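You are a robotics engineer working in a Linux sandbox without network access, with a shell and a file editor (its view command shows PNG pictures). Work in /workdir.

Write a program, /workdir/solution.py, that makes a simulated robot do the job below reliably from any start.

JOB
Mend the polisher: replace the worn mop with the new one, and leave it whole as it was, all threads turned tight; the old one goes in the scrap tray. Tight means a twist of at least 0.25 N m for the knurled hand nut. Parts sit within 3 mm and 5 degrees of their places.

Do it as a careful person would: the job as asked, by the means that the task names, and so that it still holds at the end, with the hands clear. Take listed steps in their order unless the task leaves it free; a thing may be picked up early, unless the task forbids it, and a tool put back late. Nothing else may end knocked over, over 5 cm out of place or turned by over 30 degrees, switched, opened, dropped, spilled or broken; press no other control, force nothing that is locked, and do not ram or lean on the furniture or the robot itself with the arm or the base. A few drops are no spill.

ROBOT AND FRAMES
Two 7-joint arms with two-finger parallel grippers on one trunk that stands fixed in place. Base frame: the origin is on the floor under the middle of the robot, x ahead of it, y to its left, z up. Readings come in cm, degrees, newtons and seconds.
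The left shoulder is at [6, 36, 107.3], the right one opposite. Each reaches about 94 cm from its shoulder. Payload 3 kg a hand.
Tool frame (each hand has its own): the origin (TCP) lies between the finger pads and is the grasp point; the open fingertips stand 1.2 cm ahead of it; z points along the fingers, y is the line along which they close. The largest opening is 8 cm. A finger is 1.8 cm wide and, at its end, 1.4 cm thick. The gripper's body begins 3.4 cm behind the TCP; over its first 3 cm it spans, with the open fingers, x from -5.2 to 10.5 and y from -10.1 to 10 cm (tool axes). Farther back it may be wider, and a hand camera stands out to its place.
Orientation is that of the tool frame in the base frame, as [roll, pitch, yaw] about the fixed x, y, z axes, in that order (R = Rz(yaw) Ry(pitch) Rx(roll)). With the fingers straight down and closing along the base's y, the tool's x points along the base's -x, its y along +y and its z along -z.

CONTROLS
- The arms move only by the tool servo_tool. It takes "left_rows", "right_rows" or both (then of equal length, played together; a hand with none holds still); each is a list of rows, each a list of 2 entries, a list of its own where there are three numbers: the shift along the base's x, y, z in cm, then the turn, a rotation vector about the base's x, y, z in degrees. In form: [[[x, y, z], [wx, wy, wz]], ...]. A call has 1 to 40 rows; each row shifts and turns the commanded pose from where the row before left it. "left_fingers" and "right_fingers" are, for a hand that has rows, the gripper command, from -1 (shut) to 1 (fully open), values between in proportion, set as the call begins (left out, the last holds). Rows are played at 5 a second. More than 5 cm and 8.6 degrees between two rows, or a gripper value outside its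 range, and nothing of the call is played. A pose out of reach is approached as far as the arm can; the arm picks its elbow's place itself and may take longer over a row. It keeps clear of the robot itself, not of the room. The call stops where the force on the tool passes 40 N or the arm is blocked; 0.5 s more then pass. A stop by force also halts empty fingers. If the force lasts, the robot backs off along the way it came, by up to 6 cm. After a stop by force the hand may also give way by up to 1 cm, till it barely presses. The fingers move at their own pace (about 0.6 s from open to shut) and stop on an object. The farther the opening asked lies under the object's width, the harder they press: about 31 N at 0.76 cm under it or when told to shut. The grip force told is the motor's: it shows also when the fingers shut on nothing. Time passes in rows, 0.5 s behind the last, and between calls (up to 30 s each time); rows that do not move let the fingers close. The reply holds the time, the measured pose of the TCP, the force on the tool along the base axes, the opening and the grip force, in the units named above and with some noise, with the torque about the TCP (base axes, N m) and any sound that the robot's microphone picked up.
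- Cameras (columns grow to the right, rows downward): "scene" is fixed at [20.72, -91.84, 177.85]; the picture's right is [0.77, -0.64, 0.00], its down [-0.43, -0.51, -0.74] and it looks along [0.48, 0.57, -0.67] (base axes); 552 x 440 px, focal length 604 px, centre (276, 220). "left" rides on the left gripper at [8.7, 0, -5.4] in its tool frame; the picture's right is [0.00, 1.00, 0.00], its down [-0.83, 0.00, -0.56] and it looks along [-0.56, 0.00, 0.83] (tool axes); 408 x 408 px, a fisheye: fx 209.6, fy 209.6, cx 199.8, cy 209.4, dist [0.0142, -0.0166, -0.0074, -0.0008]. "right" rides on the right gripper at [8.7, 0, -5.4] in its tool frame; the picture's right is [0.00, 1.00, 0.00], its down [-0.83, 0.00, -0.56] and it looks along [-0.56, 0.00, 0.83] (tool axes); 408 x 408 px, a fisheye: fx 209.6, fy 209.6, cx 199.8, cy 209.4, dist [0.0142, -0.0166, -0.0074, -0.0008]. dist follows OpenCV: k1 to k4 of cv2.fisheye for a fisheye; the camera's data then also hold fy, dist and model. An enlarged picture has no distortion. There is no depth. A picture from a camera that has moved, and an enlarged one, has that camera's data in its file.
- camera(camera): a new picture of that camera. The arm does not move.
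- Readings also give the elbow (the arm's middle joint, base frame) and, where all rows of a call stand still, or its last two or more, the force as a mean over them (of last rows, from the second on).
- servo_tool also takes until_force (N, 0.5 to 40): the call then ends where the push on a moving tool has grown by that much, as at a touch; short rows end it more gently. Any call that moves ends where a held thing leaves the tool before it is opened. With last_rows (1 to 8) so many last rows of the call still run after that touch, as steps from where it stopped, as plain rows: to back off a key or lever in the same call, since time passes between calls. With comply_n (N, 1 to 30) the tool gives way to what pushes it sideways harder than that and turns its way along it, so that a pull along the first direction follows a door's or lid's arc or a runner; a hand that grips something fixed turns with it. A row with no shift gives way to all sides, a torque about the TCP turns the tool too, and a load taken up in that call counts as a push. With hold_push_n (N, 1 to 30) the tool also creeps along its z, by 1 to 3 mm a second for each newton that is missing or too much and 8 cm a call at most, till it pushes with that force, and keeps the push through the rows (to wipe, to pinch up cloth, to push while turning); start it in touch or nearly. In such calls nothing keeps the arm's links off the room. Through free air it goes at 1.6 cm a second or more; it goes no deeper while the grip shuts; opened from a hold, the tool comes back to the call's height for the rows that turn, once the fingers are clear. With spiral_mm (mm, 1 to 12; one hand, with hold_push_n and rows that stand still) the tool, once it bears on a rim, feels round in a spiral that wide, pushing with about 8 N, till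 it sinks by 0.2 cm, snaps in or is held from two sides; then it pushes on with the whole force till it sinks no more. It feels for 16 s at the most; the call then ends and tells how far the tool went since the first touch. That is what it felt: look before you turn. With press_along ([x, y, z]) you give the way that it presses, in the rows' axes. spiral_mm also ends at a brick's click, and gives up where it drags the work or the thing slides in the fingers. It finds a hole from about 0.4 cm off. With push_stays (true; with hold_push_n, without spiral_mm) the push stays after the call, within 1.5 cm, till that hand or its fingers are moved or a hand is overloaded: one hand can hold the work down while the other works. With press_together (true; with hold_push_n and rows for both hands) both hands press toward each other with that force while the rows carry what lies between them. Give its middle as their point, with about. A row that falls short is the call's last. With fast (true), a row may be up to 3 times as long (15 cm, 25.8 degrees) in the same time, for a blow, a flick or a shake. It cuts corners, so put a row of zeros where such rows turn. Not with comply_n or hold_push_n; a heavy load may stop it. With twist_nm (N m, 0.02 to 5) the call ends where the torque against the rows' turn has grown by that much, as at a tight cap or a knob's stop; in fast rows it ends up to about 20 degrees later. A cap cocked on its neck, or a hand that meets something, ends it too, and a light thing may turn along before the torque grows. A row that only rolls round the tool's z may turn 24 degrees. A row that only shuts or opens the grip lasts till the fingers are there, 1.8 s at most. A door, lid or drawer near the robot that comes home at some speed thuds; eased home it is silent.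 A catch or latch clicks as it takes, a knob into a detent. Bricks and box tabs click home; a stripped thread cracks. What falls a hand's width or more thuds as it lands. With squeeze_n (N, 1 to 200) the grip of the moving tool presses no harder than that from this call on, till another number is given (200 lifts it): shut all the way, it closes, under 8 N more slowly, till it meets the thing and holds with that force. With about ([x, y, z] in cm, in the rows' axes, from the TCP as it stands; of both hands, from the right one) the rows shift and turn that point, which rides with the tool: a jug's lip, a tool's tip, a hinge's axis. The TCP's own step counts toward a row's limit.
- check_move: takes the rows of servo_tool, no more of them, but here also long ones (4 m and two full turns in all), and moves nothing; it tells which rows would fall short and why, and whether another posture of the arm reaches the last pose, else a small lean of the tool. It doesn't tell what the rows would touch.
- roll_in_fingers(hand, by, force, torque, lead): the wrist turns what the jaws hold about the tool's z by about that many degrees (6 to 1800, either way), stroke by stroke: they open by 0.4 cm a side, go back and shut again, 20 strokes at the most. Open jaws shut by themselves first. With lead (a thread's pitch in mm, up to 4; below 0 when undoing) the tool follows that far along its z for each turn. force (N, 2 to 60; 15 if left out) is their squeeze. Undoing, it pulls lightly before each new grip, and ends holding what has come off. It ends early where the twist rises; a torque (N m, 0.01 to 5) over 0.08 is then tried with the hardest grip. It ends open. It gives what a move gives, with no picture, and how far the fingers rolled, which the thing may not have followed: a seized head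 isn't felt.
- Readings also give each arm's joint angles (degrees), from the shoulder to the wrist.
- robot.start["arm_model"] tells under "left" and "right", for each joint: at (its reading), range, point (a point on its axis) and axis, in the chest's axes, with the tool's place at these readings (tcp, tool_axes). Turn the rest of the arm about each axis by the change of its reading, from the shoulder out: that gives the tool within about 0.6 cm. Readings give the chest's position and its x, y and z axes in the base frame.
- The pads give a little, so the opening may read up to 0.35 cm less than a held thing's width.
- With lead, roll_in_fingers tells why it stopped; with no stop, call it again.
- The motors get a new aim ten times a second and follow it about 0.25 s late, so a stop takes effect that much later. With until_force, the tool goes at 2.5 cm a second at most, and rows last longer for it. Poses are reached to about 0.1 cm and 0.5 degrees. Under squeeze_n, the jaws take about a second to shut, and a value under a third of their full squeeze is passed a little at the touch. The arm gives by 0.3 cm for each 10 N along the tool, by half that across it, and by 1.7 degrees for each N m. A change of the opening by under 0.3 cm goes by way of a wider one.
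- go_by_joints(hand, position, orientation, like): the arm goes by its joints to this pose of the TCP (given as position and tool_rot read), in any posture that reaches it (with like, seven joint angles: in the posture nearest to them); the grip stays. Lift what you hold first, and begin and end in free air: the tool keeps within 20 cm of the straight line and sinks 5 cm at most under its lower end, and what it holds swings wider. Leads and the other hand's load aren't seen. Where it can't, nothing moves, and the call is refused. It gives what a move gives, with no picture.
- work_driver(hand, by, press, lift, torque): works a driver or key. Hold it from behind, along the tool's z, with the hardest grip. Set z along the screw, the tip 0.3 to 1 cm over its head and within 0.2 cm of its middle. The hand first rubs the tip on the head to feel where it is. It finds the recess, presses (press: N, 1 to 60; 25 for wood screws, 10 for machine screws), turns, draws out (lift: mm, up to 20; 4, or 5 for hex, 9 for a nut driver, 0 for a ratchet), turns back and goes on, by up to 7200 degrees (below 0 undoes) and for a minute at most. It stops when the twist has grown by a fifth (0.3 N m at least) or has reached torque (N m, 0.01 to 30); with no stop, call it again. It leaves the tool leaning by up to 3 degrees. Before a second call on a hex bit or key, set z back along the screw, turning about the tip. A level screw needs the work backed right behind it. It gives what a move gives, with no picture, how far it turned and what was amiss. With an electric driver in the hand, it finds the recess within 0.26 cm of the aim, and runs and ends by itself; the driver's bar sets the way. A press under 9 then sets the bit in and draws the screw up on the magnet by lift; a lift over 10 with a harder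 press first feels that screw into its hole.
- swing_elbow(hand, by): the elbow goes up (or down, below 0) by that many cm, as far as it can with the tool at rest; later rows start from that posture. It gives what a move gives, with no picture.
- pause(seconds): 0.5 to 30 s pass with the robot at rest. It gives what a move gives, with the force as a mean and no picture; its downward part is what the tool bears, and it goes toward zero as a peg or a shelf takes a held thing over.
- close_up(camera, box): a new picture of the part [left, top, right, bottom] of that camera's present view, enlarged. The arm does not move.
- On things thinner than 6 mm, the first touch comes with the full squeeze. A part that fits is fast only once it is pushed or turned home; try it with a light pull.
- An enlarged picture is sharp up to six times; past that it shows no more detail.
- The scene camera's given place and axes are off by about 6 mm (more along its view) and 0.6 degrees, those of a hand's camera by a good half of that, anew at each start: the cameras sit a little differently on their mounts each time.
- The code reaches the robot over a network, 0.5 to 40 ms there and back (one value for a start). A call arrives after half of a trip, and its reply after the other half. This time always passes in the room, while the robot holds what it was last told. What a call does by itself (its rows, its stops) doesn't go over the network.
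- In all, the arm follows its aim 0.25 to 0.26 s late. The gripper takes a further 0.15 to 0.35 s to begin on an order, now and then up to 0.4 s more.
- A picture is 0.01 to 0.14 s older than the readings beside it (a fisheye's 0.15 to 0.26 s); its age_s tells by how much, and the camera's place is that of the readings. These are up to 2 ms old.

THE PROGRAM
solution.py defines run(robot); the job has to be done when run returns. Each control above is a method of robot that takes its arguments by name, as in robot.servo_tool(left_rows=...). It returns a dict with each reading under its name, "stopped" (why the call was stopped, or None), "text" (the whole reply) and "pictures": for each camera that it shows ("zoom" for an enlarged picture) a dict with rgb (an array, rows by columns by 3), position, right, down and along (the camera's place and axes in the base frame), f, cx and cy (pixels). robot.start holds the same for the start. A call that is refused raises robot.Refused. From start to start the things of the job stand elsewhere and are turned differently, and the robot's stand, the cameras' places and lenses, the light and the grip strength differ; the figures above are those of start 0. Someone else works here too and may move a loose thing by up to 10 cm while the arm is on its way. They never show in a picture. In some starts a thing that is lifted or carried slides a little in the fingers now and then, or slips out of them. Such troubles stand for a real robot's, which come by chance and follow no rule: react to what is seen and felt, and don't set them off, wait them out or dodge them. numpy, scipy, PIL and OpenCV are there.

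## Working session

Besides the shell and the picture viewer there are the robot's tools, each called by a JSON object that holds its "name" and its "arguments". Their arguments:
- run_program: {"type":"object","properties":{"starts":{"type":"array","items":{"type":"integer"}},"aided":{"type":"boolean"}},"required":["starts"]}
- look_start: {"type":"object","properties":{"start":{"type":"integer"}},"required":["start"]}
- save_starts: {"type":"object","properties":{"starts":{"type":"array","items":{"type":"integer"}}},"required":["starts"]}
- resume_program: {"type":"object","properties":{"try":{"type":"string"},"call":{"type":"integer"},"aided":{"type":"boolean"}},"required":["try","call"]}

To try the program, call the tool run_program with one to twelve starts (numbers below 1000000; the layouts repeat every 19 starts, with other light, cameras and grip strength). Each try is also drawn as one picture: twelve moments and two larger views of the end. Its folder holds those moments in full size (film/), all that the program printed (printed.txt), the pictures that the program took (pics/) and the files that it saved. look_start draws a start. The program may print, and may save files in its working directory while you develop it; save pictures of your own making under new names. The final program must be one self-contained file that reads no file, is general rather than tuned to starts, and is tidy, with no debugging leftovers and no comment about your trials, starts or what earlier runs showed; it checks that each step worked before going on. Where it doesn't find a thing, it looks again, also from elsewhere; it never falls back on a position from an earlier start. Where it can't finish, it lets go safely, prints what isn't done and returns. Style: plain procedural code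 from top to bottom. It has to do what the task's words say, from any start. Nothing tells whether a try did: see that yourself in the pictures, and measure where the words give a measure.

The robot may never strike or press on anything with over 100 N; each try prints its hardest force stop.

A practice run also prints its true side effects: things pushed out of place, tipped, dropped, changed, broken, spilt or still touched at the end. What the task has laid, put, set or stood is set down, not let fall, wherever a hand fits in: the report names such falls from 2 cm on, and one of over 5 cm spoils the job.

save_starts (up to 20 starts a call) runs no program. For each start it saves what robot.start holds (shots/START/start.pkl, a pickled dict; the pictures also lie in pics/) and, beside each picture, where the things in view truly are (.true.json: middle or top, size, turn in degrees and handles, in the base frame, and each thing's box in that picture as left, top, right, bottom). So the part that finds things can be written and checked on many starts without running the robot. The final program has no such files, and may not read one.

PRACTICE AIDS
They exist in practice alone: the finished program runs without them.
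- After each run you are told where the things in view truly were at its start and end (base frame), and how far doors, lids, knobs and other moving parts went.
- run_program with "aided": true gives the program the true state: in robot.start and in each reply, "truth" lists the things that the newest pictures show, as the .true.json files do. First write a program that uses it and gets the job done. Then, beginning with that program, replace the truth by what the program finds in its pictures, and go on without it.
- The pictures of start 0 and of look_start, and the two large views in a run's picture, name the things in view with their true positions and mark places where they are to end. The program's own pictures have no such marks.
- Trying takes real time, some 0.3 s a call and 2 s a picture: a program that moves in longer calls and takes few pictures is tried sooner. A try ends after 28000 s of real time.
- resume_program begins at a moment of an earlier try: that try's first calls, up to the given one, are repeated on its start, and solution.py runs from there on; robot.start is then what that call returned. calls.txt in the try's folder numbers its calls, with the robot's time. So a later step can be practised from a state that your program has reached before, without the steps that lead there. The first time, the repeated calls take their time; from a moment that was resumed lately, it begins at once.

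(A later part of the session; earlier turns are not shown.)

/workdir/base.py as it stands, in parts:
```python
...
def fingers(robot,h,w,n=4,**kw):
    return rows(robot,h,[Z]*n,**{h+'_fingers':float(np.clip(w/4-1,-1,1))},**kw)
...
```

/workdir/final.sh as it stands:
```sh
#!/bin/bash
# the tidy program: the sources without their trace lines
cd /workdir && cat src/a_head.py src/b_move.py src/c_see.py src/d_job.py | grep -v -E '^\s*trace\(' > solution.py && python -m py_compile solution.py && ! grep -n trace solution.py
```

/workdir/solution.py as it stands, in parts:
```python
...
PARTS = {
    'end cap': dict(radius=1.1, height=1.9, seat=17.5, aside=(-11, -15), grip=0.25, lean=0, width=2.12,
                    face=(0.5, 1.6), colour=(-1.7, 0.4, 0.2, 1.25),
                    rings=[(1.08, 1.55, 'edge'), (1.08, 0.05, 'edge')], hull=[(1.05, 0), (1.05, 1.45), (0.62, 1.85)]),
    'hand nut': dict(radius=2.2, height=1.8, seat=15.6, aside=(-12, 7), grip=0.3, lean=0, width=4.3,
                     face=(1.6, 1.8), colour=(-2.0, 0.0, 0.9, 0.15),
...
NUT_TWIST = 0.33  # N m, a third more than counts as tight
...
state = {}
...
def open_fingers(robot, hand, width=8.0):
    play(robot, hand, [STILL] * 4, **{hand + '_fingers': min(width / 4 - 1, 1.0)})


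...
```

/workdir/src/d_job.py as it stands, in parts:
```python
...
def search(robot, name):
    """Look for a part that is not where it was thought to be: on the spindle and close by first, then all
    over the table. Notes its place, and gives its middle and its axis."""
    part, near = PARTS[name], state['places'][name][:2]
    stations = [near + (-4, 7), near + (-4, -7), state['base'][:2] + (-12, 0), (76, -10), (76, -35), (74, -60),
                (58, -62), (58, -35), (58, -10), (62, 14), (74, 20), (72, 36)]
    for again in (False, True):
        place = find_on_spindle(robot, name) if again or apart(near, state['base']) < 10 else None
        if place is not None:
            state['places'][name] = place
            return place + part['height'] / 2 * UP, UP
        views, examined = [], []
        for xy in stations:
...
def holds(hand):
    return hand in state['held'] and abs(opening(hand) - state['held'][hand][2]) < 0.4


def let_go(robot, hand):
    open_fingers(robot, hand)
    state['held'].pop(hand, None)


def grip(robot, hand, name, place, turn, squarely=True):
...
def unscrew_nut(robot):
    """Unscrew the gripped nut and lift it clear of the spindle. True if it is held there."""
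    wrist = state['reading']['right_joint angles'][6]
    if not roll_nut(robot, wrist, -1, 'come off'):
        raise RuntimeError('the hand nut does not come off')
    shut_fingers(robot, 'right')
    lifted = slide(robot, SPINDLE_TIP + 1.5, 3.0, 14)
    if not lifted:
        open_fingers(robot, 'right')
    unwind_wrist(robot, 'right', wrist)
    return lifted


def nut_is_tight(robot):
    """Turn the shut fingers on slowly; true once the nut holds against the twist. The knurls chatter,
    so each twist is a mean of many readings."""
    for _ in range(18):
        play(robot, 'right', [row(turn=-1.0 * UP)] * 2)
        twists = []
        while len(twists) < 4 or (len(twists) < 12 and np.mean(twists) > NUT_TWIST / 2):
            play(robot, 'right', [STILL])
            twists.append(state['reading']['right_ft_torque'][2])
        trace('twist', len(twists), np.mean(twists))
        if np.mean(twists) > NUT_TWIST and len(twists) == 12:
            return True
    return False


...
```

```bash
cd /workdir && python3 - <<'E'
def sub(f,a,b):
    s=open(f).read(); assert s.count(a)==1,(f,a,s.count(a)); open(f,'w').write(s.replace(a,b))
sub('src/d_job.py','''def let_go(robot, hand):
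    open_fingers(robot, hand)
''','''def let_go(robot, hand):
    if hand in state['held'] and not holds(hand):
        print(f'The {state["held"][hand][0]} has slipped out of the fingers.')
    open_fingers(robot, hand)
''')
sub('src/d_job.py','''    if not lifted:
        open_fingers(robot, 'right')
''','''    if not lifted:
        let_go(robot, 'right')
''')
sub('src/d_job.py','''    part, near = PARTS[name], state['places'][name][:2]
''','''    print(f'Looking for the {name}.')
    part, near = PARTS[name], state['places'][name][:2]
''')
sub('src/d_job.py','''        if np.mean(twists) > NUT_TWIST and len(twists) == 12:
''','''        if np.mean(twists) > NUT_TWIST and len(twists) == 12:
            print(f'The hand nut holds a twist of {np.mean(twists):.2f} N m.')
''')
E
./final.sh; cp solution.py final_v2.py; diff final_v1.py final_v2.py | grep -c '^[<>]'
```

```text
6
```

{"name": "run_program", "arguments": {"starts": [168,169,170,171,172,173,174,175,176,177,178,179]}}

```text
start 168: the program ran to its end; ended at 1193 s after 578 calls; force stops 0; side effects: none; picture: runs/032_start168/film.png
truly, at the start (base frame, cm): new mop middle [82.1, -34.6, 75.6], turned -44.0 degrees; cotton mop middle [78.5, -19.0, 86.8], turned -90.0 degrees; clamp flange middle [78.5, -19.0, 89.0], turned -90.0 degrees; knurled hand nut middle [78.5, -19.0, 90.5], turned -90.0 degrees; end cap middle [78.5, -19.0, 92.4], turned -90.0 degrees; worn mop middle [78.5, -19.0, 81.6], turned -90.0 degrees; scrap tray top [84.5, 23.0, 74.4], turned -90.0 degrees
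truly, at the end (base frame, cm): clamp flange middle [78.5, -19.0, 79.4], turned -92.0 degrees; new mop middle [78.4, -19.0, 81.6], turned -32.0 degrees; cotton mop middle [78.5, -19.0, 86.8], turned -91.0 degrees; clamp flange middle [78.6, -19.0, 89.0], turned -90.0 degrees; knurled hand nut middle [78.5, -19.0, 90.5], turned -98.0 degrees; end cap middle [78.5, -19.0, 92.4], turned -90.0 degrees; worn mop middle [84.7, 22.6, 76.0], turned -68.0 degrees; scrap tray top [84.5, 23.0, 74.4], turned -90.0 degrees
The hand nut holds a twist of 0.44 N m.
The polisher is mended.

start 169: the program ran to its end; ended at 1339 s after 701 calls; force stops 0; side effects: none; picture: runs/032_start169/film.png
truly, at the start (base frame, cm): new mop middle [77.6, -27.8, 75.6], turned -23.0 degrees; cotton mop middle [78.5, -14.0, 86.8], turned -90.0 degrees; clamp flange middle [78.5, -14.0, 89.0], turned -90.0 degrees; knurled hand nut middle [78.5, -14.0, 90.5], turned -90.0 degrees; end cap middle [78.5, -14.0, 92.4], turned -90.0 degrees; worn mop middle [78.5, -14.0, 81.6], turned -90.0 degrees; scrap tray top [84.5, 28.0, 74.4], turned -90.0 degrees
truly, at the end (base frame, cm): clamp flange middle [78.5, -14.0, 79.4], turned -91.0 degrees; new mop middle [78.5, -14.0, 81.6], turned -13.0 degrees; spacer middle [78.5, -14.0, 84.2], turned -100.0 degrees; cotton mop middle [78.5, -14.0, 86.8], turned -47.0 degrees; clamp flange middle [78.5, -13.9, 89.0], turned -90.0 degrees; knurled hand nut middle [78.5, -14.0, 90.5], turned -128.0 degrees; end cap middle [78.5, -14.0, 92.4], turned -90.0 degrees; worn mop middle [84.7, 27.7, 76.0], turned -77.0 degrees; scrap tray top [84.5, 28.0, 74.4], turned -90.0 degrees
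The spacer has slipped out of the fingers.
Looking for the spacer.
The cotton mop has slipped out of the fingers.
Looking for the cotton mop.
The cotton mop has slipped out of the fingers.
Looking for the cotton mop.
The hand nut holds a twist of 0.36 N m.
The polisher is mended.

start 170: the program ran to its end; ended at 1211 s after 605 calls; force stops 0; side effects: none; picture: runs/032_start170/film.png
truly, at the start (base frame, cm): new mop middle [70.2, -38.4, 75.6], turned 136.0 degrees; cotton mop middle [78.5, -19.0, 86.8], turned -90.0 degrees; clamp flange middle [78.5, -19.0, 89.0], turned -90.0 degrees; knurled hand nut middle [78.5, -19.0, 90.5], turned -90.0 degrees; end cap middle [78.5, -19.0, 92.4], turned -90.0 degrees; worn mop middle [78.5, -19.0, 81.6], turned -90.0 degrees; scrap tray top [84.5, 23.0, 74.4], turned -90.0 degrees
truly, at the end (base frame, cm): clamp flange middle [78.5, -19.0, 79.4], turned -90.0 degrees; new mop middle [78.5, -19.0, 81.6], turned 151.0 degrees; cotton mop middle [78.6, -19.0, 86.8], turned -91.0 degrees; clamp flange middle [78.5, -19.1, 89.0], turned -90.0 degrees; knurled hand nut middle [78.5, -19.0, 90.5], turned -127.0 degrees; end cap middle [78.5, -19.0, 92.4], turned -30.0 degrees; worn mop middle [84.6, 23.0, 76.0], turned -55.0 degrees; scrap tray top [84.5, 23.0, 74.4], turned -90.0 degrees
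The hand nut holds a twist of 0.39 N m.
The polisher is mended.

start 171: the program ran to its end; ended at 1283 s after 645 calls; force stops 0; side effects: none; picture: runs/032_start171/film.png
truly, at the start (base frame, cm): new mop middle [78.3, -36.8, 75.6], turned 16.0 degrees; cotton mop middle [78.5, -19.0, 86.8], turned -90.0 degrees; clamp flange middle [78.5, -19.0, 89.0], turned -90.0 degrees; knurled hand nut middle [78.5, -19.0, 90.5], turned -90.0 degrees; end cap middle [78.5, -19.0, 92.4], turned -90.0 degrees; worn mop middle [78.5, -19.0, 81.6], turned -90.0 degrees; scrap tray top [84.5, 23.0, 74.4], turned -90.0 degrees
truly, at the end (base frame, cm): clamp flange middle [78.5, -19.0, 79.4], turned -90.0 degrees; new mop middle [78.5, -19.0, 81.6], turned 30.0 degrees; cotton mop middle [78.5, -19.0, 86.8], turned -90.0 degrees; clamp flange middle [78.5, -19.0, 89.0], turned -91.0 degrees; knurled hand nut middle [78.5, -19.0, 90.5], turned -98.0 degrees; end cap middle [78.5, -19.0, 92.4], turned -90.0 degrees; worn mop middle [84.7, 22.5, 76.0], turned -68.0 degrees; scrap tray top [84.5, 23.0, 74.4], turned -90.0 degrees
Looking for the hand nut.
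The hand nut holds a twist of 0.45 N m.
The polisher is mended.

start 172: the program ran to its end; ended at 1424 s after 700 calls; force stops 0; side effects: none; picture: runs/032_start172/film.png
truly, at the start (base frame, cm): new mop middle [91.4, -34.7, 75.6], turned -147.0 degrees; cotton mop middle [78.5, -19.0, 86.8], turned -90.0 degrees; clamp flange middle [78.5, -19.0, 89.0], turned -90.0 degrees; knurled hand nut middle [78.5, -19.0, 90.5], turned -90.0 degrees; end cap middle [78.5, -19.0, 92.4], turned -90.0 degrees; worn mop middle [78.5, -19.0, 81.6], turned -90.0 degrees; scrap tray top [84.5, 23.0, 74.4], turned -90.0 degrees
truly, at the end (base frame, cm): clamp flange middle [78.5, -19.0, 79.4], turned -90.0 degrees; new mop middle [78.6, -19.0, 81.6], turned -123.0 degrees; cotton mop middle [78.4, -19.0, 86.8], turned -90.0 degrees; clamp flange middle [78.5, -19.0, 89.0], turned -81.0 degrees; knurled hand nut middle [78.5, -19.0, 90.5], turned -99.0 degrees; end cap middle [78.5, -19.0, 92.4], turned -89.0 degrees; worn mop middle [85.0, 22.8, 76.0], turned -66.0 degrees; scrap tray top [84.5, 23.0, 74.4], turned -90.0 degrees
The cotton mop has slipped out of the fingers.
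Looking for the cotton mop.
The cotton mop has slipped out of the fingers.
Looking for the cotton mop.
The hand nut holds a twist of 0.35 N m.
The polisher is mended.

start 173: the program ran to its end; ended at 1190 s after 537 calls; force stops 0; side effects: none; picture: runs/032_start173/film.png
truly, at the start (base frame, cm): new mop middle [83.0, -34.0, 75.6], turned 14.0 degrees; cotton mop middle [78.5, -19.0, 86.8], turned -90.0 degrees; clamp flange middle [78.5, -19.0, 89.0], turned -90.0 degrees; knurled hand nut middle [78.5, -19.0, 90.5], turned -90.0 degrees; end cap middle [78.5, -19.0, 92.4], turned -90.0 degrees; worn mop middle [78.5, -19.0, 81.6], turned -90.0 degrees; scrap tray top [84.5, 23.0, 74.4], turned -90.0 degrees
truly, at the end (base frame, cm): clamp flange middle [78.5, -19.0, 79.4], turned -90.0 degrees; new mop middle [78.5, -19.0, 81.6], turned 26.0 degrees; cotton mop middle [78.5, -19.0, 86.8], turned -90.0 degrees; clamp flange middle [78.5, -19.0, 89.0], turned -90.0 degrees; knurled hand nut middle [78.5, -19.0, 90.5], turned -134.0 degrees; end cap middle [78.5, -19.0, 92.4], turned -91.0 degrees; worn mop middle [84.7, 22.4, 76.0], turned -67.0 degrees; scrap tray top [84.5, 23.0, 74.4], turned -90.0 degrees
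The clamp flange has slipped out of the fingers.
Looking for the clamp flange.
The hand nut holds a twist of 0.45 N m.
The polisher is mended.

start 174: the program ran to its end; ended at 1166 s after 521 calls; force stops 0; side effects: none; picture: runs/032_start174/film.png
truly, at the start (base frame, cm): new mop middle [84.5, -40.7, 75.6], turned 43.0 degrees; cotton mop middle [78.5, -19.0, 86.8], turned -90.0 degrees; clamp flange middle [78.5, -19.0, 89.0], turned -90.0 degrees; knurled hand nut middle [78.5, -19.0, 90.5], turned -90.0 degrees; end cap middle [78.5, -19.0, 92.4], turned -90.0 degrees; worn mop middle [78.5, -19.0, 81.6], turned -90.0 degrees; scrap tray top [84.5, 23.0, 74.4], turned -90.0 degrees
truly, at the end (base frame, cm): clamp flange middle [78.4, -19.0, 79.4], turned -90.0 degrees; new mop middle [78.5, -19.0, 81.6], turned 59.0 degrees; cotton mop middle [78.5, -19.0, 86.8], turned -90.0 degrees; clamp flange middle [78.5, -18.9, 89.0], turned -90.0 degrees; knurled hand nut middle [78.5, -19.0, 90.5], turned -134.0 degrees; end cap middle [78.5, -19.0, 92.4], turned -88.0 degrees; worn mop middle [84.7, 22.7, 76.0], turned -66.0 degrees; scrap tray top [84.5, 23.0, 74.4], turned -90.0 degrees
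The hand nut holds a twist of 0.46 N m.
The polisher is mended.

start 175: the program ran to its end; ended at 1166 s after 519 calls; force stops 0; side effects: none; picture: runs/032_start175/film.png
truly, at the start (base frame, cm): new mop middle [79.4, -37.0, 75.6], turned 48.0 degrees; cotton mop middle [78.5, -14.0, 86.8], turned -90.0 degrees; clamp flange middle [78.5, -14.0, 89.0], turned -90.0 degrees; knurled hand nut middle [78.5, -14.0, 90.5], turned -90.0 degrees; end cap middle [78.5, -14.0, 92.4], turned -90.0 degrees; worn mop middle [78.5, -14.0, 81.6], turned -90.0 degrees; scrap tray top [84.5, 28.0, 74.4], turned -90.0 degrees
truly, at the end (base frame, cm): clamp flange middle [78.5, -14.0, 79.4], turned -90.0 degrees; new mop middle [78.5, -14.0, 81.6], turned 65.0 degrees; spacer middle [78.5, -14.0, 84.2], turned -89.0 degrees; cotton mop middle [78.4, -14.0, 86.8], turned -90.0 degrees; clamp flange middle [78.5, -14.0, 89.0], turned -90.0 degrees; knurled hand nut middle [78.5, -14.0, 90.5], turned -132.0 degrees; end cap middle [78.5, -14.0, 92.4], turned -118.0 degrees; worn mop middle [84.9, 27.7, 76.0], turned -77.0 degrees; scrap tray top [84.5, 28.0, 74.4], turned -90.0 degrees
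The hand nut holds a twist of 0.41 N m.
The polisher is mended.

start 176: the program ran to its end; ended at 1344 s after 704 calls; force stops 0; side effects: none; picture: runs/032_start176/film.png
truly, at the start (base frame, cm): new mop middle [79.5, -35.8, 75.6], turned -87.0 degrees; cotton mop middle [78.5, -14.0, 86.8], turned -90.0 degrees; clamp flange middle [78.5, -14.0, 89.0], turned -90.0 degrees; knurled hand nut middle [78.5, -14.0, 90.5], turned -90.0 degrees; end cap middle [78.5, -14.0, 92.4], turned -90.0 degrees; worn mop middle [78.5, -14.0, 81.6], turned -90.0 degrees; scrap tray top [84.5, 28.0, 74.4], turned -90.0 degrees
truly, at the end (base frame, cm): clamp flange middle [78.5, -14.0, 79.4], turned -90.0 degrees; new mop middle [78.5, -14.0, 81.6], turned -70.0 degrees; spacer middle [78.5, -14.0, 84.2], turned -88.0 degrees; cotton mop middle [78.5, -14.0, 86.8], turned -89.0 degrees; clamp flange middle [78.6, -14.0, 89.0], turned -90.0 degrees; knurled hand nut middle [78.5, -14.0, 90.5], turned -130.0 degrees; end cap middle [78.5, -14.0, 92.4], turned -90.0 degrees; worn mop middle [84.9, 28.5, 76.0], turned -76.0 degrees; scrap tray top [84.5, 28.0, 74.4], turned -90.0 degrees
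The new mop has slipped out of the fingers.
Looking for the new mop.
The cotton mop has slipped out of the fingers.
Looking for the cotton mop.
The cotton mop has slipped out of the fingers.
Looking for the cotton mop.
The hand nut holds a twist of 0.47 N m.
The polisher is mended.

start 177: the program ran to its end; ended at 1164 s after 518 calls; force stops 1, the hardest at 40 N; side effects: none; picture: runs/032_start177/film.png
truly, at the start (base frame, cm): new mop middle [84.0, -43.5, 75.6], turned -153.0 degrees; cotton mop middle [78.5, -19.0, 86.8], turned -90.0 degrees; clamp flange middle [78.5, -19.0, 89.0], turned -90.0 degrees; knurled hand nut middle [78.5, -19.0, 90.5], turned -90.0 degrees; end cap middle [78.5, -19.0, 92.4], turned -90.0 degrees; worn mop middle [78.5, -19.0, 81.6], turned -90.0 degrees; scrap tray top [84.5, 23.0, 74.4], turned -90.0 degrees
truly, at the end (base frame, cm): clamp flange middle [78.5, -19.0, 79.4], turned -90.0 degrees; new mop middle [78.5, -19.0, 81.6], turned -135.0 degrees; cotton mop middle [78.5, -19.0, 86.8], turned -92.0 degrees; clamp flange middle [78.5, -19.1, 89.0], turned -91.0 degrees; knurled hand nut middle [78.5, -19.0, 90.5], turned -132.0 degrees; end cap middle [78.5, -19.0, 92.4], turned -87.0 degrees; worn mop middle [84.8, 22.6, 76.0], turned -66.0 degrees; scrap tray top [84.5, 23.0, 74.4], turned -90.0 degrees
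The hand nut holds a twist of 0.40 N m.
The polisher is mended.

start 178: the program ran to its end; ended at 1414 s after 730 calls; force stops 0; side effects: none; picture: runs/032_start178/film.png
truly, at the start (base frame, cm): new mop middle [81.4, -31.8, 75.6], turned -49.0 degrees; cotton mop middle [78.5, -14.0, 86.8], turned -90.0 degrees; clamp flange middle [78.5, -14.0, 89.0], turned -90.0 degrees; knurled hand nut middle [78.5, -14.0, 90.5], turned -90.0 degrees; end cap middle [78.5, -14.0, 92.4], turned -90.0 degrees; worn mop middle [78.5, -14.0, 81.6], turned -90.0 degrees; scrap tray top [84.5, 28.0, 74.4], turned -90.0 degrees
truly, at the end (base frame, cm): clamp flange middle [78.4, -14.0, 79.4], turned -90.0 degrees; new mop middle [78.5, -14.0, 81.6], turned -26.0 degrees; spacer middle [78.5, -14.0, 84.2], turned -79.0 degrees; cotton mop middle [78.5, -14.0, 86.8], turned -89.0 degrees; clamp flange middle [78.6, -14.0, 89.0], turned -87.0 degrees; knurled hand nut middle [78.5, -14.0, 90.5], turned -129.0 degrees; end cap middle [78.5, -14.0, 92.4], turned -89.0 degrees; worn mop middle [84.8, 27.9, 76.0], turned -77.0 degrees; scrap tray top [84.5, 28.0, 74.4], turned -90.0 degrees
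The worn mop has slipped out of the fingers.
Looking for the worn mop.
The new mop has slipped out of the fingers.
Looking for the new mop.
Looking for the spacer.
The cotton mop has slipped out of the fingers.
Looking for the cotton mop.
The hand nut holds a twist of 0.47 N m.
The polisher is mended.

start 179: the program ran to its end; ended at 1280 s after 656 calls; force stops 0; side effects: none; picture: runs/032_start179/film.png
truly, at the start (base frame, cm): new mop middle [81.4, -37.2, 75.6], turned -83.0 degrees; cotton mop middle [78.5, -19.0, 86.8], turned -90.0 degrees; clamp flange middle [78.5, -19.0, 89.0], turned -90.0 degrees; knurled hand nut middle [78.5, -19.0, 90.5], turned -90.0 degrees; end cap middle [78.5, -19.0, 92.4], turned -90.0 degrees; worn mop middle [78.5, -19.0, 81.6], turned -90.0 degrees; scrap tray top [84.5, 23.0, 74.4], turned -90.0 degrees
truly, at the end (base frame, cm): clamp flange middle [78.5, -19.0, 79.4], turned -90.0 degrees; new mop middle [78.5, -19.0, 81.6], turned -68.0 degrees; spacer middle [78.5, -19.0, 84.2], turned -90.0 degrees; cotton mop middle [78.5, -19.0, 86.8], turned -91.0 degrees; clamp flange middle [78.5, -18.9, 89.0], turned -90.0 degrees; knurled hand nut middle [78.5, -19.0, 90.5], turned -127.0 degrees; end cap middle [78.5, -19.0, 92.4], turned -89.0 degrees; worn mop middle [84.8, 22.5, 76.0], turned -66.0 degrees; scrap tray top [84.5, 23.0, 74.4], turned -90.0 degrees
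Looking for the hand nut.
The hand nut holds a twist of 0.37 N m.
The polisher is mended.
```

```bash
cd /workdir && cmp solution.py final_v2.py && cmp solution.py runs/032_start178/solution.py && echo "solution.py is the tested file"; grep -c slipped runs/032_*/printed.txt; grep -h twist runs/032_*/printed.txt | awk '{print $8}' | sort | tr '\n' ' '
```

```text
solution.py is the tested file
runs/032_start168/printed.txt:0
runs/032_start169/printed.txt:3
runs/032_start170/printed.txt:0
runs/032_start171/printed.txt:0
runs/032_start172/printed.txt:2
runs/032_start173/printed.txt:1
runs/032_start174/printed.txt:0
runs/032_start175/printed.txt:0
runs/032_start176/printed.txt:3
runs/032_start177/printed.txt:0
runs/032_start178/printed.txt:3
runs/032_start179/printed.txt:0
0.35 0.36 0.37 0.39 0.40 0.41 0.44 0.45 0.45 0.46 0.47 0.47 
```

View /workdir/runs/032_start178/film.png

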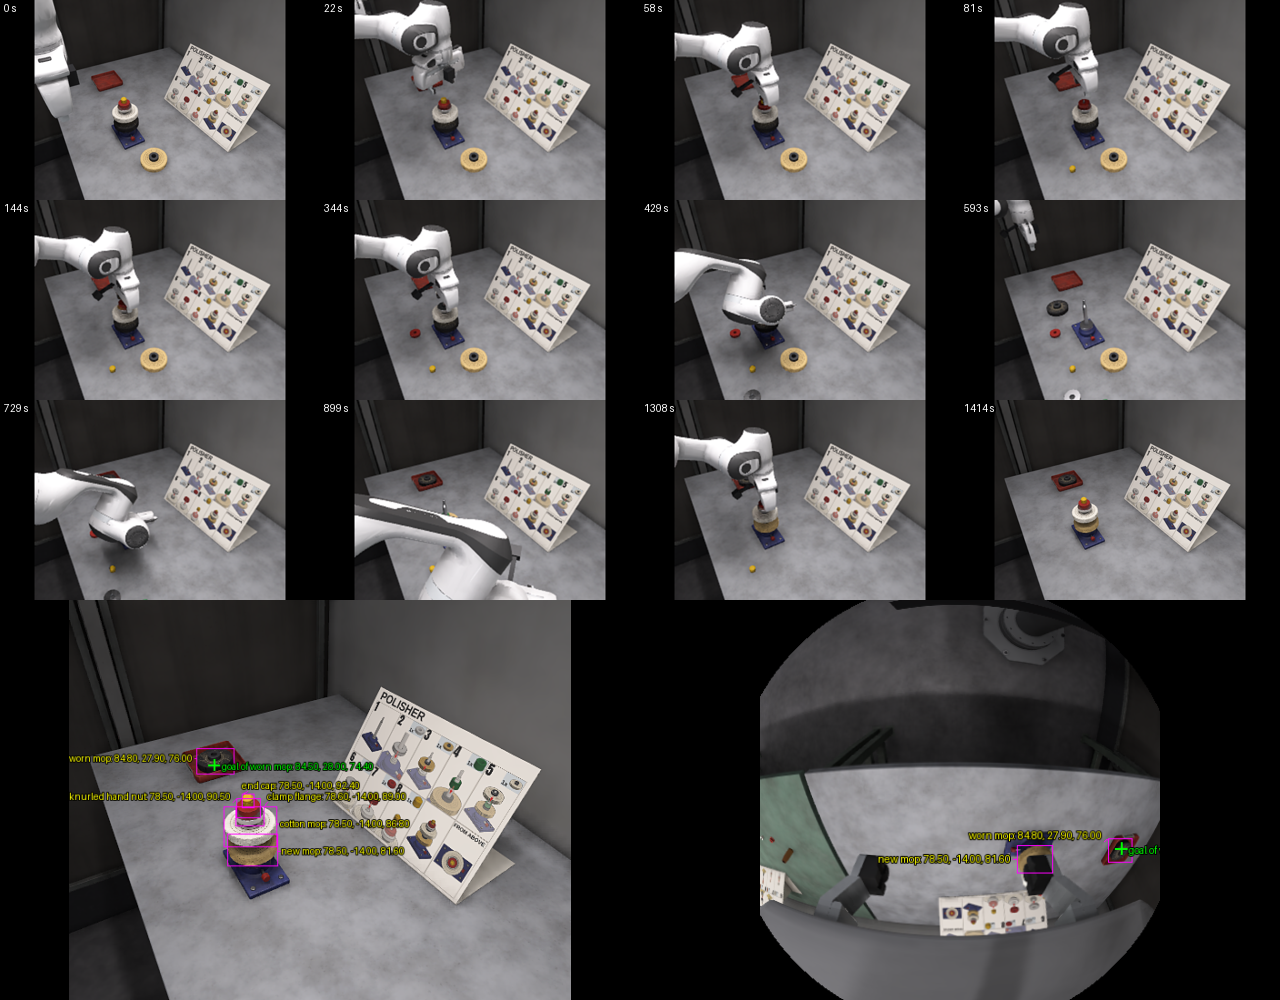

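{"name": "run_program", "arguments": {"starts": [180,181,182,183,184,185,186,187,188,189,190,191]}}

```text
start 180: the program ran to its end; ended at 1286 s after 652 calls; force stops 0; side effects: none; picture: runs/033_start180/film.png
truly, at the start (base frame, cm): new mop middle [89.5, -33.8, 75.6], turned -14.0 degrees; cotton mop middle [78.5, -19.0, 86.8], turned -90.0 degrees; clamp flange middle [78.5, -19.0, 89.0], turned -90.0 degrees; knurled hand nut middle [78.5, -19.0, 90.5], turned -90.0 degrees; end cap middle [78.5, -19.0, 92.4], turned -90.0 degrees; worn mop middle [78.5, -19.0, 81.6], turned -90.0 degrees; scrap tray top [84.5, 23.0, 74.4], turned -90.0 degrees
truly, at the end (base frame, cm): clamp flange middle [78.5, -19.0, 79.4], turned -90.0 degrees; new mop middle [78.4, -19.0, 81.6], turned -2.0 degrees; cotton mop middle [78.5, -19.0, 86.8], turned -92.0 degrees; clamp flange middle [78.6, -19.0, 89.0], turned -90.0 degrees; knurled hand nut middle [78.5, -19.0, 90.5], turned 50.0 degrees; end cap middle [78.5, -19.0, 92.4], turned -90.0 degrees; worn mop middle [84.7, 22.4, 76.0], turned -67.0 degrees; scrap tray top [84.5, 23.0, 74.4], turned -90.0 degrees
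Looking for the hand nut.
The hand nut holds a twist of 0.42 N m.
The polisher is mended.

start 181: the program ran to its end; ended at 1217 s after 541 calls; force stops 0; side effects: none; picture: runs/033_start181/film.png
truly, at the start (base frame, cm): new mop middle [71.2, -34.2, 75.6], turned -20.0 degrees; cotton mop middle [78.5, -19.0, 86.8], turned -90.0 degrees; clamp flange middle [78.5, -19.0, 89.0], turned -90.0 degrees; knurled hand nut middle [78.5, -19.0, 90.5], turned -90.0 degrees; end cap middle [78.5, -19.0, 92.4], turned -90.0 degrees; worn mop middle [78.5, -19.0, 81.6], turned -90.0 degrees; scrap tray top [84.5, 23.0, 74.4], turned -90.0 degrees
truly, at the end (base frame, cm): clamp flange middle [78.4, -19.0, 79.4], turned -90.0 degrees; new mop middle [78.5, -19.0, 81.6], turned -7.0 degrees; cotton mop middle [78.5, -19.0, 86.8], turned -92.0 degrees; clamp flange middle [78.5, -19.0, 89.0], turned 154.0 degrees; knurled hand nut middle [78.5, -19.0, 90.5], turned -131.0 degrees; end cap middle [78.5, -19.0, 92.4], turned -89.0 degrees; worn mop middle [84.8, 22.4, 76.0], turned -55.0 degrees; scrap tray top [84.5, 23.0, 74.4], turned -90.0 degrees
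The cotton mop has slipped out of the fingers.
Looking for the cotton mop.
The hand nut holds a twist of 0.50 N m.
The polisher is mended.

start 182: the program ran to its end; ended at 1217 s after 585 calls; force stops 0; side effects: none; picture: runs/033_start182/film.png
truly, at the start (base frame, cm): new mop middle [64.4, -17.7, 75.6], turned -174.0 degrees; cotton mop middle [78.5, -14.0, 86.8], turned -90.0 degrees; clamp flange middle [78.5, -14.0, 89.0], turned -90.0 degrees; knurled hand nut middle [78.5, -14.0, 90.5], turned -90.0 degrees; end cap middle [78.5, -14.0, 92.4], turned -90.0 degrees; worn mop middle [78.5, -14.0, 81.6], turned -90.0 degrees; scrap tray top [84.5, 28.0, 74.4], turned -90.0 degrees
truly, at the end (base frame, cm): clamp flange middle [78.5, -14.0, 79.4], turned -90.0 degrees; new mop middle [78.4, -14.0, 81.6], turned -176.0 degrees; spacer middle [78.4, -14.0, 84.2], turned -90.0 degrees; cotton mop middle [78.5, -14.0, 86.8], turned -90.0 degrees; clamp flange middle [78.5, -14.0, 89.0], turned -90.0 degrees; knurled hand nut middle [78.5, -14.0, 90.5], turned 174.0 degrees; end cap middle [78.5, -14.0, 92.4], turned -118.0 degrees; worn mop middle [85.0, 28.3, 76.0], turned -85.0 degrees; scrap tray top [84.5, 28.0, 74.4], turned -90.0 degrees
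The hand nut holds a twist of 0.34 N m.
The polisher is mended.

start 183: the program ran to its end; ended at 1288 s after 647 calls; force stops 0; side effects: none; picture: runs/033_start183/film.png
truly, at the start (base frame, cm): new mop middle [91.8, -36.4, 75.6], turned -52.0 degrees; cotton mop middle [78.5, -19.0, 86.8], turned -90.0 degrees; clamp flange middle [78.5, -19.0, 89.0], turned -90.0 degrees; knurled hand nut middle [78.5, -19.0, 90.5], turned -90.0 degrees; end cap middle [78.5, -19.0, 92.4], turned -90.0 degrees; worn mop middle [78.5, -19.0, 81.6], turned -90.0 degrees; scrap tray top [84.5, 23.0, 74.4], turned -90.0 degrees
truly, at the end (base frame, cm): clamp flange middle [78.5, -19.0, 79.4], turned -90.0 degrees; new mop middle [78.5, -19.0, 81.6], turned -29.0 degrees; cotton mop middle [78.5, -19.0, 86.8], turned -91.0 degrees; clamp flange middle [78.5, -19.0, 89.0], turned -128.0 degrees; knurled hand nut middle [78.5, -19.0, 90.5], turned -96.0 degrees; end cap middle [78.5, -19.0, 92.4], turned -90.0 degrees; worn mop middle [84.9, 22.6, 76.0], turned -67.0 degrees; scrap tray top [84.5, 23.0, 74.4], turned -90.0 degrees
The cotton mop has slipped out of the fingers.
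Looking for the cotton mop.
Looking for the clamp flange.
The hand nut holds a twist of 0.36 N m.
The polisher is mended.

start 184: the program ran to its end; ended at 1282 s after 638 calls; force stops 0; side effects: none; picture: runs/033_start184/film.png
truly, at the start (base frame, cm): new mop middle [83.2, -37.9, 75.6], turned -21.0 degrees; cotton mop middle [78.5, -19.0, 86.8], turned -90.0 degrees; clamp flange middle [78.5, -19.0, 89.0], turned -90.0 degrees; knurled hand nut middle [78.5, -19.0, 90.5], turned -90.0 degrees; end cap middle [78.5, -19.0, 92.4], turned -90.0 degrees; worn mop middle [78.5, -19.0, 81.6], turned -90.0 degrees; scrap tray top [84.5, 23.0, 74.4], turned -90.0 degrees; scrap tray middle [84.5, 23.0, 75.2], turned -90.0 degrees
truly, at the end (base frame, cm): clamp flange middle [78.6, -19.0, 79.4], turned -91.0 degrees; new mop middle [78.5, -19.0, 81.6], turned -6.0 degrees; cotton mop middle [78.5, -19.0, 86.8], turned -92.0 degrees; clamp flange middle [78.5, -19.1, 89.0], turned -125.0 degrees; knurled hand nut middle [78.5, -19.0, 90.5], turned 51.0 degrees; end cap middle [78.5, -19.0, 92.4], turned -90.0 degrees; worn mop middle [84.6, 22.8, 76.0], turned -67.0 degrees; scrap tray top [84.5, 23.0, 74.4], turned -90.0 degrees
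The worn mop has slipped out of the fingers.
Looking for the worn mop.
Looking for the clamp flange.
The hand nut holds a twist of 0.38 N m.
The polisher is mended.

start 185: the program ran to its end; ended at 1202 s after 590 calls; force stops 0; side effects: none; picture: runs/033_start185/film.png
truly, at the start (base frame, cm): new mop middle [76.6, -48.3, 75.6], turned -12.0 degrees; cotton mop middle [78.5, -19.0, 86.8], turned -90.0 degrees; clamp flange middle [78.5, -19.0, 89.0], turned -90.0 degrees; knurled hand nut middle [78.5, -19.0, 90.5], turned -90.0 degrees; end cap middle [78.5, -19.0, 92.4], turned -90.0 degrees; worn mop middle [78.5, -19.0, 81.6], turned -90.0 degrees; scrap tray top [84.5, 23.0, 74.4], turned -90.0 degrees; scrap tray middle [84.5, 23.0, 75.2], turned -90.0 degrees
truly, at the end (base frame, cm): clamp flange middle [78.5, -19.0, 79.4], turned -90.0 degrees; new mop middle [78.5, -19.0, 81.6], turned 41.0 degrees; cotton mop middle [78.5, -19.0, 86.8], turned -90.0 degrees; clamp flange middle [78.6, -19.0, 89.0], turned -91.0 degrees; knurled hand nut middle [78.5, -19.0, 90.5], turned -126.0 degrees; end cap middle [78.5, -19.0, 92.4], turned -90.0 degrees; worn mop middle [84.9, 23.0, 76.0], turned -66.0 degrees; scrap tray top [84.5, 23.0, 74.4], turned -90.0 degrees
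The hand nut holds a twist of 0.36 N m.
The polisher is mended.

start 186: the program ran to its end; ended at 1248 s after 625 calls; force stops 0; side effects: none; picture: runs/033_start186/film.png
truly, at the start (base frame, cm): new mop middle [82.6, -44.5, 75.6], turned 0.0 degrees; cotton mop middle [78.5, -19.0, 86.8], turned -90.0 degrees; clamp flange middle [78.5, -19.0, 89.0], turned -90.0 degrees; knurled hand nut middle [78.5, -19.0, 90.5], turned -90.0 degrees; end cap middle [78.5, -19.0, 92.4], turned -90.0 degrees; worn mop middle [78.5, -19.0, 81.6], turned -90.0 degrees; scrap tray top [84.5, 23.0, 74.4], turned -90.0 degrees
truly, at the end (base frame, cm): clamp flange middle [78.5, -19.0, 79.4], turned -90.0 degrees; new mop middle [78.5, -19.0, 81.6], turned 20.0 degrees; cotton mop middle [78.4, -19.0, 86.8], turned -91.0 degrees; clamp flange middle [78.6, -19.0, 89.0], turned -91.0 degrees; knurled hand nut middle [78.5, -19.0, 90.5], turned -131.0 degrees; end cap middle [78.5, -19.0, 92.4], turned -91.0 degrees; worn mop middle [84.8, 22.6, 76.0], turned -67.0 degrees; scrap tray top [84.5, 23.0, 74.4], turned -90.0 degrees
The hand nut holds a twist of 0.39 N m.
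The polisher is mended.

start 187: the program ran to its end; ended at 1250 s after 619 calls; force stops 0; side effects: none; picture: runs/033_start187/film.png
truly, at the start (base frame, cm): new mop middle [82.1, -34.6, 75.6], turned -44.0 degrees; cotton mop middle [78.5, -19.0, 86.8], turned -90.0 degrees; clamp flange middle [78.5, -19.0, 89.0], turned -90.0 degrees; knurled hand nut middle [78.5, -19.0, 90.5], turned -90.0 degrees; end cap middle [78.5, -19.0, 92.4], turned -90.0 degrees; worn mop middle [78.5, -19.0, 81.6], turned -90.0 degrees; scrap tray top [84.5, 23.0, 74.4], turned -90.0 degrees
truly, at the end (base frame, cm): clamp flange middle [78.5, -19.0, 79.4], turned -91.0 degrees; new mop middle [78.4, -19.0, 81.6], turned -32.0 degrees; cotton mop middle [78.4, -19.0, 86.8], turned -91.0 degrees; clamp flange middle [78.5, -18.9, 89.0], turned -90.0 degrees; knurled hand nut middle [78.5, -19.0, 90.5], turned -129.0 degrees; end cap middle [78.5, -19.0, 92.4], turned -90.0 degrees; worn mop middle [84.7, 22.4, 76.0], turned -67.0 degrees; scrap tray top [84.5, 23.0, 74.4], turned -90.0 degrees
The hand nut holds a twist of 0.40 N m.
The polisher is mended.

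start 188: the program ran to its end; ended at 1254 s after 611 calls; force stops 0; side effects: none; picture: runs/033_start188/film.png
truly, at the start (base frame, cm): new mop middle [77.6, -27.8, 75.6], turned -23.0 degrees; cotton mop middle [78.5, -14.0, 86.8], turned -90.0 degrees; clamp flange middle [78.5, -14.0, 89.0], turned -90.0 degrees; knurled hand nut middle [78.5, -14.0, 90.5], turned -90.0 degrees; end cap middle [78.5, -14.0, 92.4], turned -90.0 degrees; worn mop middle [78.5, -14.0, 81.6], turned -90.0 degrees; scrap tray top [84.5, 28.0, 74.4], turned -90.0 degrees
truly, at the end (base frame, cm): clamp flange middle [78.5, -14.0, 79.4], turned -90.0 degrees; new mop middle [78.5, -14.0, 81.6], turned -13.0 degrees; spacer middle [78.5, -14.0, 84.2], turned -70.0 degrees; cotton mop middle [78.6, -14.0, 86.8], turned -89.0 degrees; clamp flange middle [78.6, -14.0, 89.0], turned -90.0 degrees; knurled hand nut middle [78.5, -14.0, 90.5], turned -125.0 degrees; end cap middle [78.5, -14.0, 92.4], turned -89.0 degrees; worn mop middle [84.8, 27.6, 76.0], turned -76.0 degrees; scrap tray top [84.5, 28.0, 74.4], turned -90.0 degrees
The hand nut holds a twist of 0.34 N m.
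The polisher is mended.

start 189: the program ran to its end; ended at 1245 s after 621 calls; force stops 0; side effects: none; picture: runs/033_start189/film.png
truly, at the start (base frame, cm): new mop middle [70.2, -38.4, 75.6], turned 136.0 degrees; cotton mop middle [78.5, -19.0, 86.8], turned -90.0 degrees; clamp flange middle [78.5, -19.0, 89.0], turned -90.0 degrees; knurled hand nut middle [78.5, -19.0, 90.5], turned -90.0 degrees; end cap middle [78.5, -19.0, 92.4], turned -90.0 degrees; worn mop middle [78.5, -19.0, 81.6], turned -90.0 degrees; scrap tray top [84.5, 23.0, 74.4], turned -90.0 degrees
truly, at the end (base frame, cm): clamp flange middle [78.5, -19.0, 79.4], turned -90.0 degrees; new mop middle [78.6, -19.0, 81.6], turned 150.0 degrees; cotton mop middle [78.5, -19.0, 86.8], turned -93.0 degrees; clamp flange middle [78.5, -19.1, 89.0], turned -90.0 degrees; knurled hand nut middle [78.5, -19.0, 90.5], turned -128.0 degrees; end cap middle [78.5, -19.0, 92.4], turned -29.0 degrees; worn mop middle [84.9, 23.0, 76.0], turned -56.0 degrees; scrap tray top [84.5, 23.0, 74.4], turned -90.0 degrees
The hand nut holds a twist of 0.41 N m.
The polisher is mended.

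start 190: the program ran to its end; ended at 1224 s after 566 calls; force stops 0; side effects: none; picture: runs/033_start190/film.png
truly, at the start (base frame, cm): new mop middle [78.3, -36.8, 75.6], turned 16.0 degrees; cotton mop middle [78.5, -19.0, 86.8], turned -90.0 degrees; clamp flange middle [78.5, -19.0, 89.0], turned -90.0 degrees; knurled hand nut middle [78.5, -19.0, 90.5], turned -90.0 degrees; end cap middle [78.5, -19.0, 92.4], turned -90.0 degrees; worn mop middle [78.5, -19.0, 81.6], turned -90.0 degrees; scrap tray top [84.5, 23.0, 74.4], turned -90.0 degrees
truly, at the end (base frame, cm): clamp flange middle [78.5, -19.0, 79.4], turned -90.0 degrees; new mop middle [78.5, -19.0, 81.6], turned 30.0 degrees; cotton mop middle [78.5, -19.1, 86.8], turned -90.0 degrees; clamp flange middle [78.5, -19.0, 89.0], turned -95.0 degrees; knurled hand nut middle [78.5, -19.0, 90.5], turned -132.0 degrees; end cap middle [78.5, -19.0, 92.4], turned -90.0 degrees; worn mop middle [84.7, 22.9, 76.0], turned -66.0 degrees; scrap tray top [84.5, 23.0, 74.4], turned -90.0 degrees
The worn mop has slipped out of the fingers.
Looking for the worn mop.
The hand nut holds a twist of 0.33 N m.
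The polisher is mended.

start 191: the program ran to its end; ended at 1186 s after 533 calls; force stops 1, the hardest at 40 N; side effects: none; picture: runs/033_start191/film.png
truly, at the start (base frame, cm): new mop middle [91.4, -34.7, 75.6], turned -147.0 degrees; cotton mop middle [78.5, -19.0, 86.8], turned -90.0 degrees; clamp flange middle [78.5, -19.0, 89.0], turned -90.0 degrees; knurled hand nut middle [78.5, -19.0, 90.5], turned -90.0 degrees; end cap middle [78.5, -19.0, 92.4], turned -90.0 degrees; worn mop middle [78.5, -19.0, 81.6], turned -90.0 degrees; scrap tray top [84.5, 23.0, 74.4], turned -90.0 degrees
truly, at the end (base frame, cm): clamp flange middle [78.5, -19.0, 79.4], turned -90.0 degrees; new mop middle [78.5, -19.0, 81.6], turned -124.0 degrees; cotton mop middle [78.5, -19.0, 86.8], turned -90.0 degrees; clamp flange middle [78.5, -19.0, 89.0], turned -90.0 degrees; knurled hand nut middle [78.5, -19.0, 90.5], turned -131.0 degrees; end cap middle [78.5, -19.0, 92.4], turned -90.0 degrees; worn mop middle [84.8, 22.7, 76.0], turned -66.0 degrees; scrap tray top [84.5, 23.0, 74.4], turned -90.0 degrees
The hand nut holds a twist of 0.35 N m.
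The polisher is mended.
```

```bash
cd /workdir && cmp solution.py runs/033_start191/solution.py && cmp solution.py runs/032_start168/solution.py && echo same; echo slips $(cat runs/03[23]_*/printed.txt | grep -c slipped) in $(grep -l slipped runs/03[23]_*/printed.txt | wc -l) tries; echo searches $(cat runs/03[23]_*/printed.txt | grep -c Looking); grep -h twist runs/03[23]_*/printed.txt | awk '{print $8}' | sort | sed -n '1p;$p'; grep -n -E 'trace|truth|pickle|open\(|TEST' solution.py; grep -n 'print(' solution.py
```

```text
same
slips 16 in 9 tries
searches 22
0.33
0.50
684:    print(f'Looking for the {name}.')
735:        print(f'The {state["held"][hand][0]} has slipped out of the fingers.')
971:            print(f'The hand nut holds a twist of {np.mean(twists):.2f} N m.')
1145:        print('The polisher is mended.')
1147:        print(f'Stopped: {trouble}. Not done: {", ".join(undone)}.')
```

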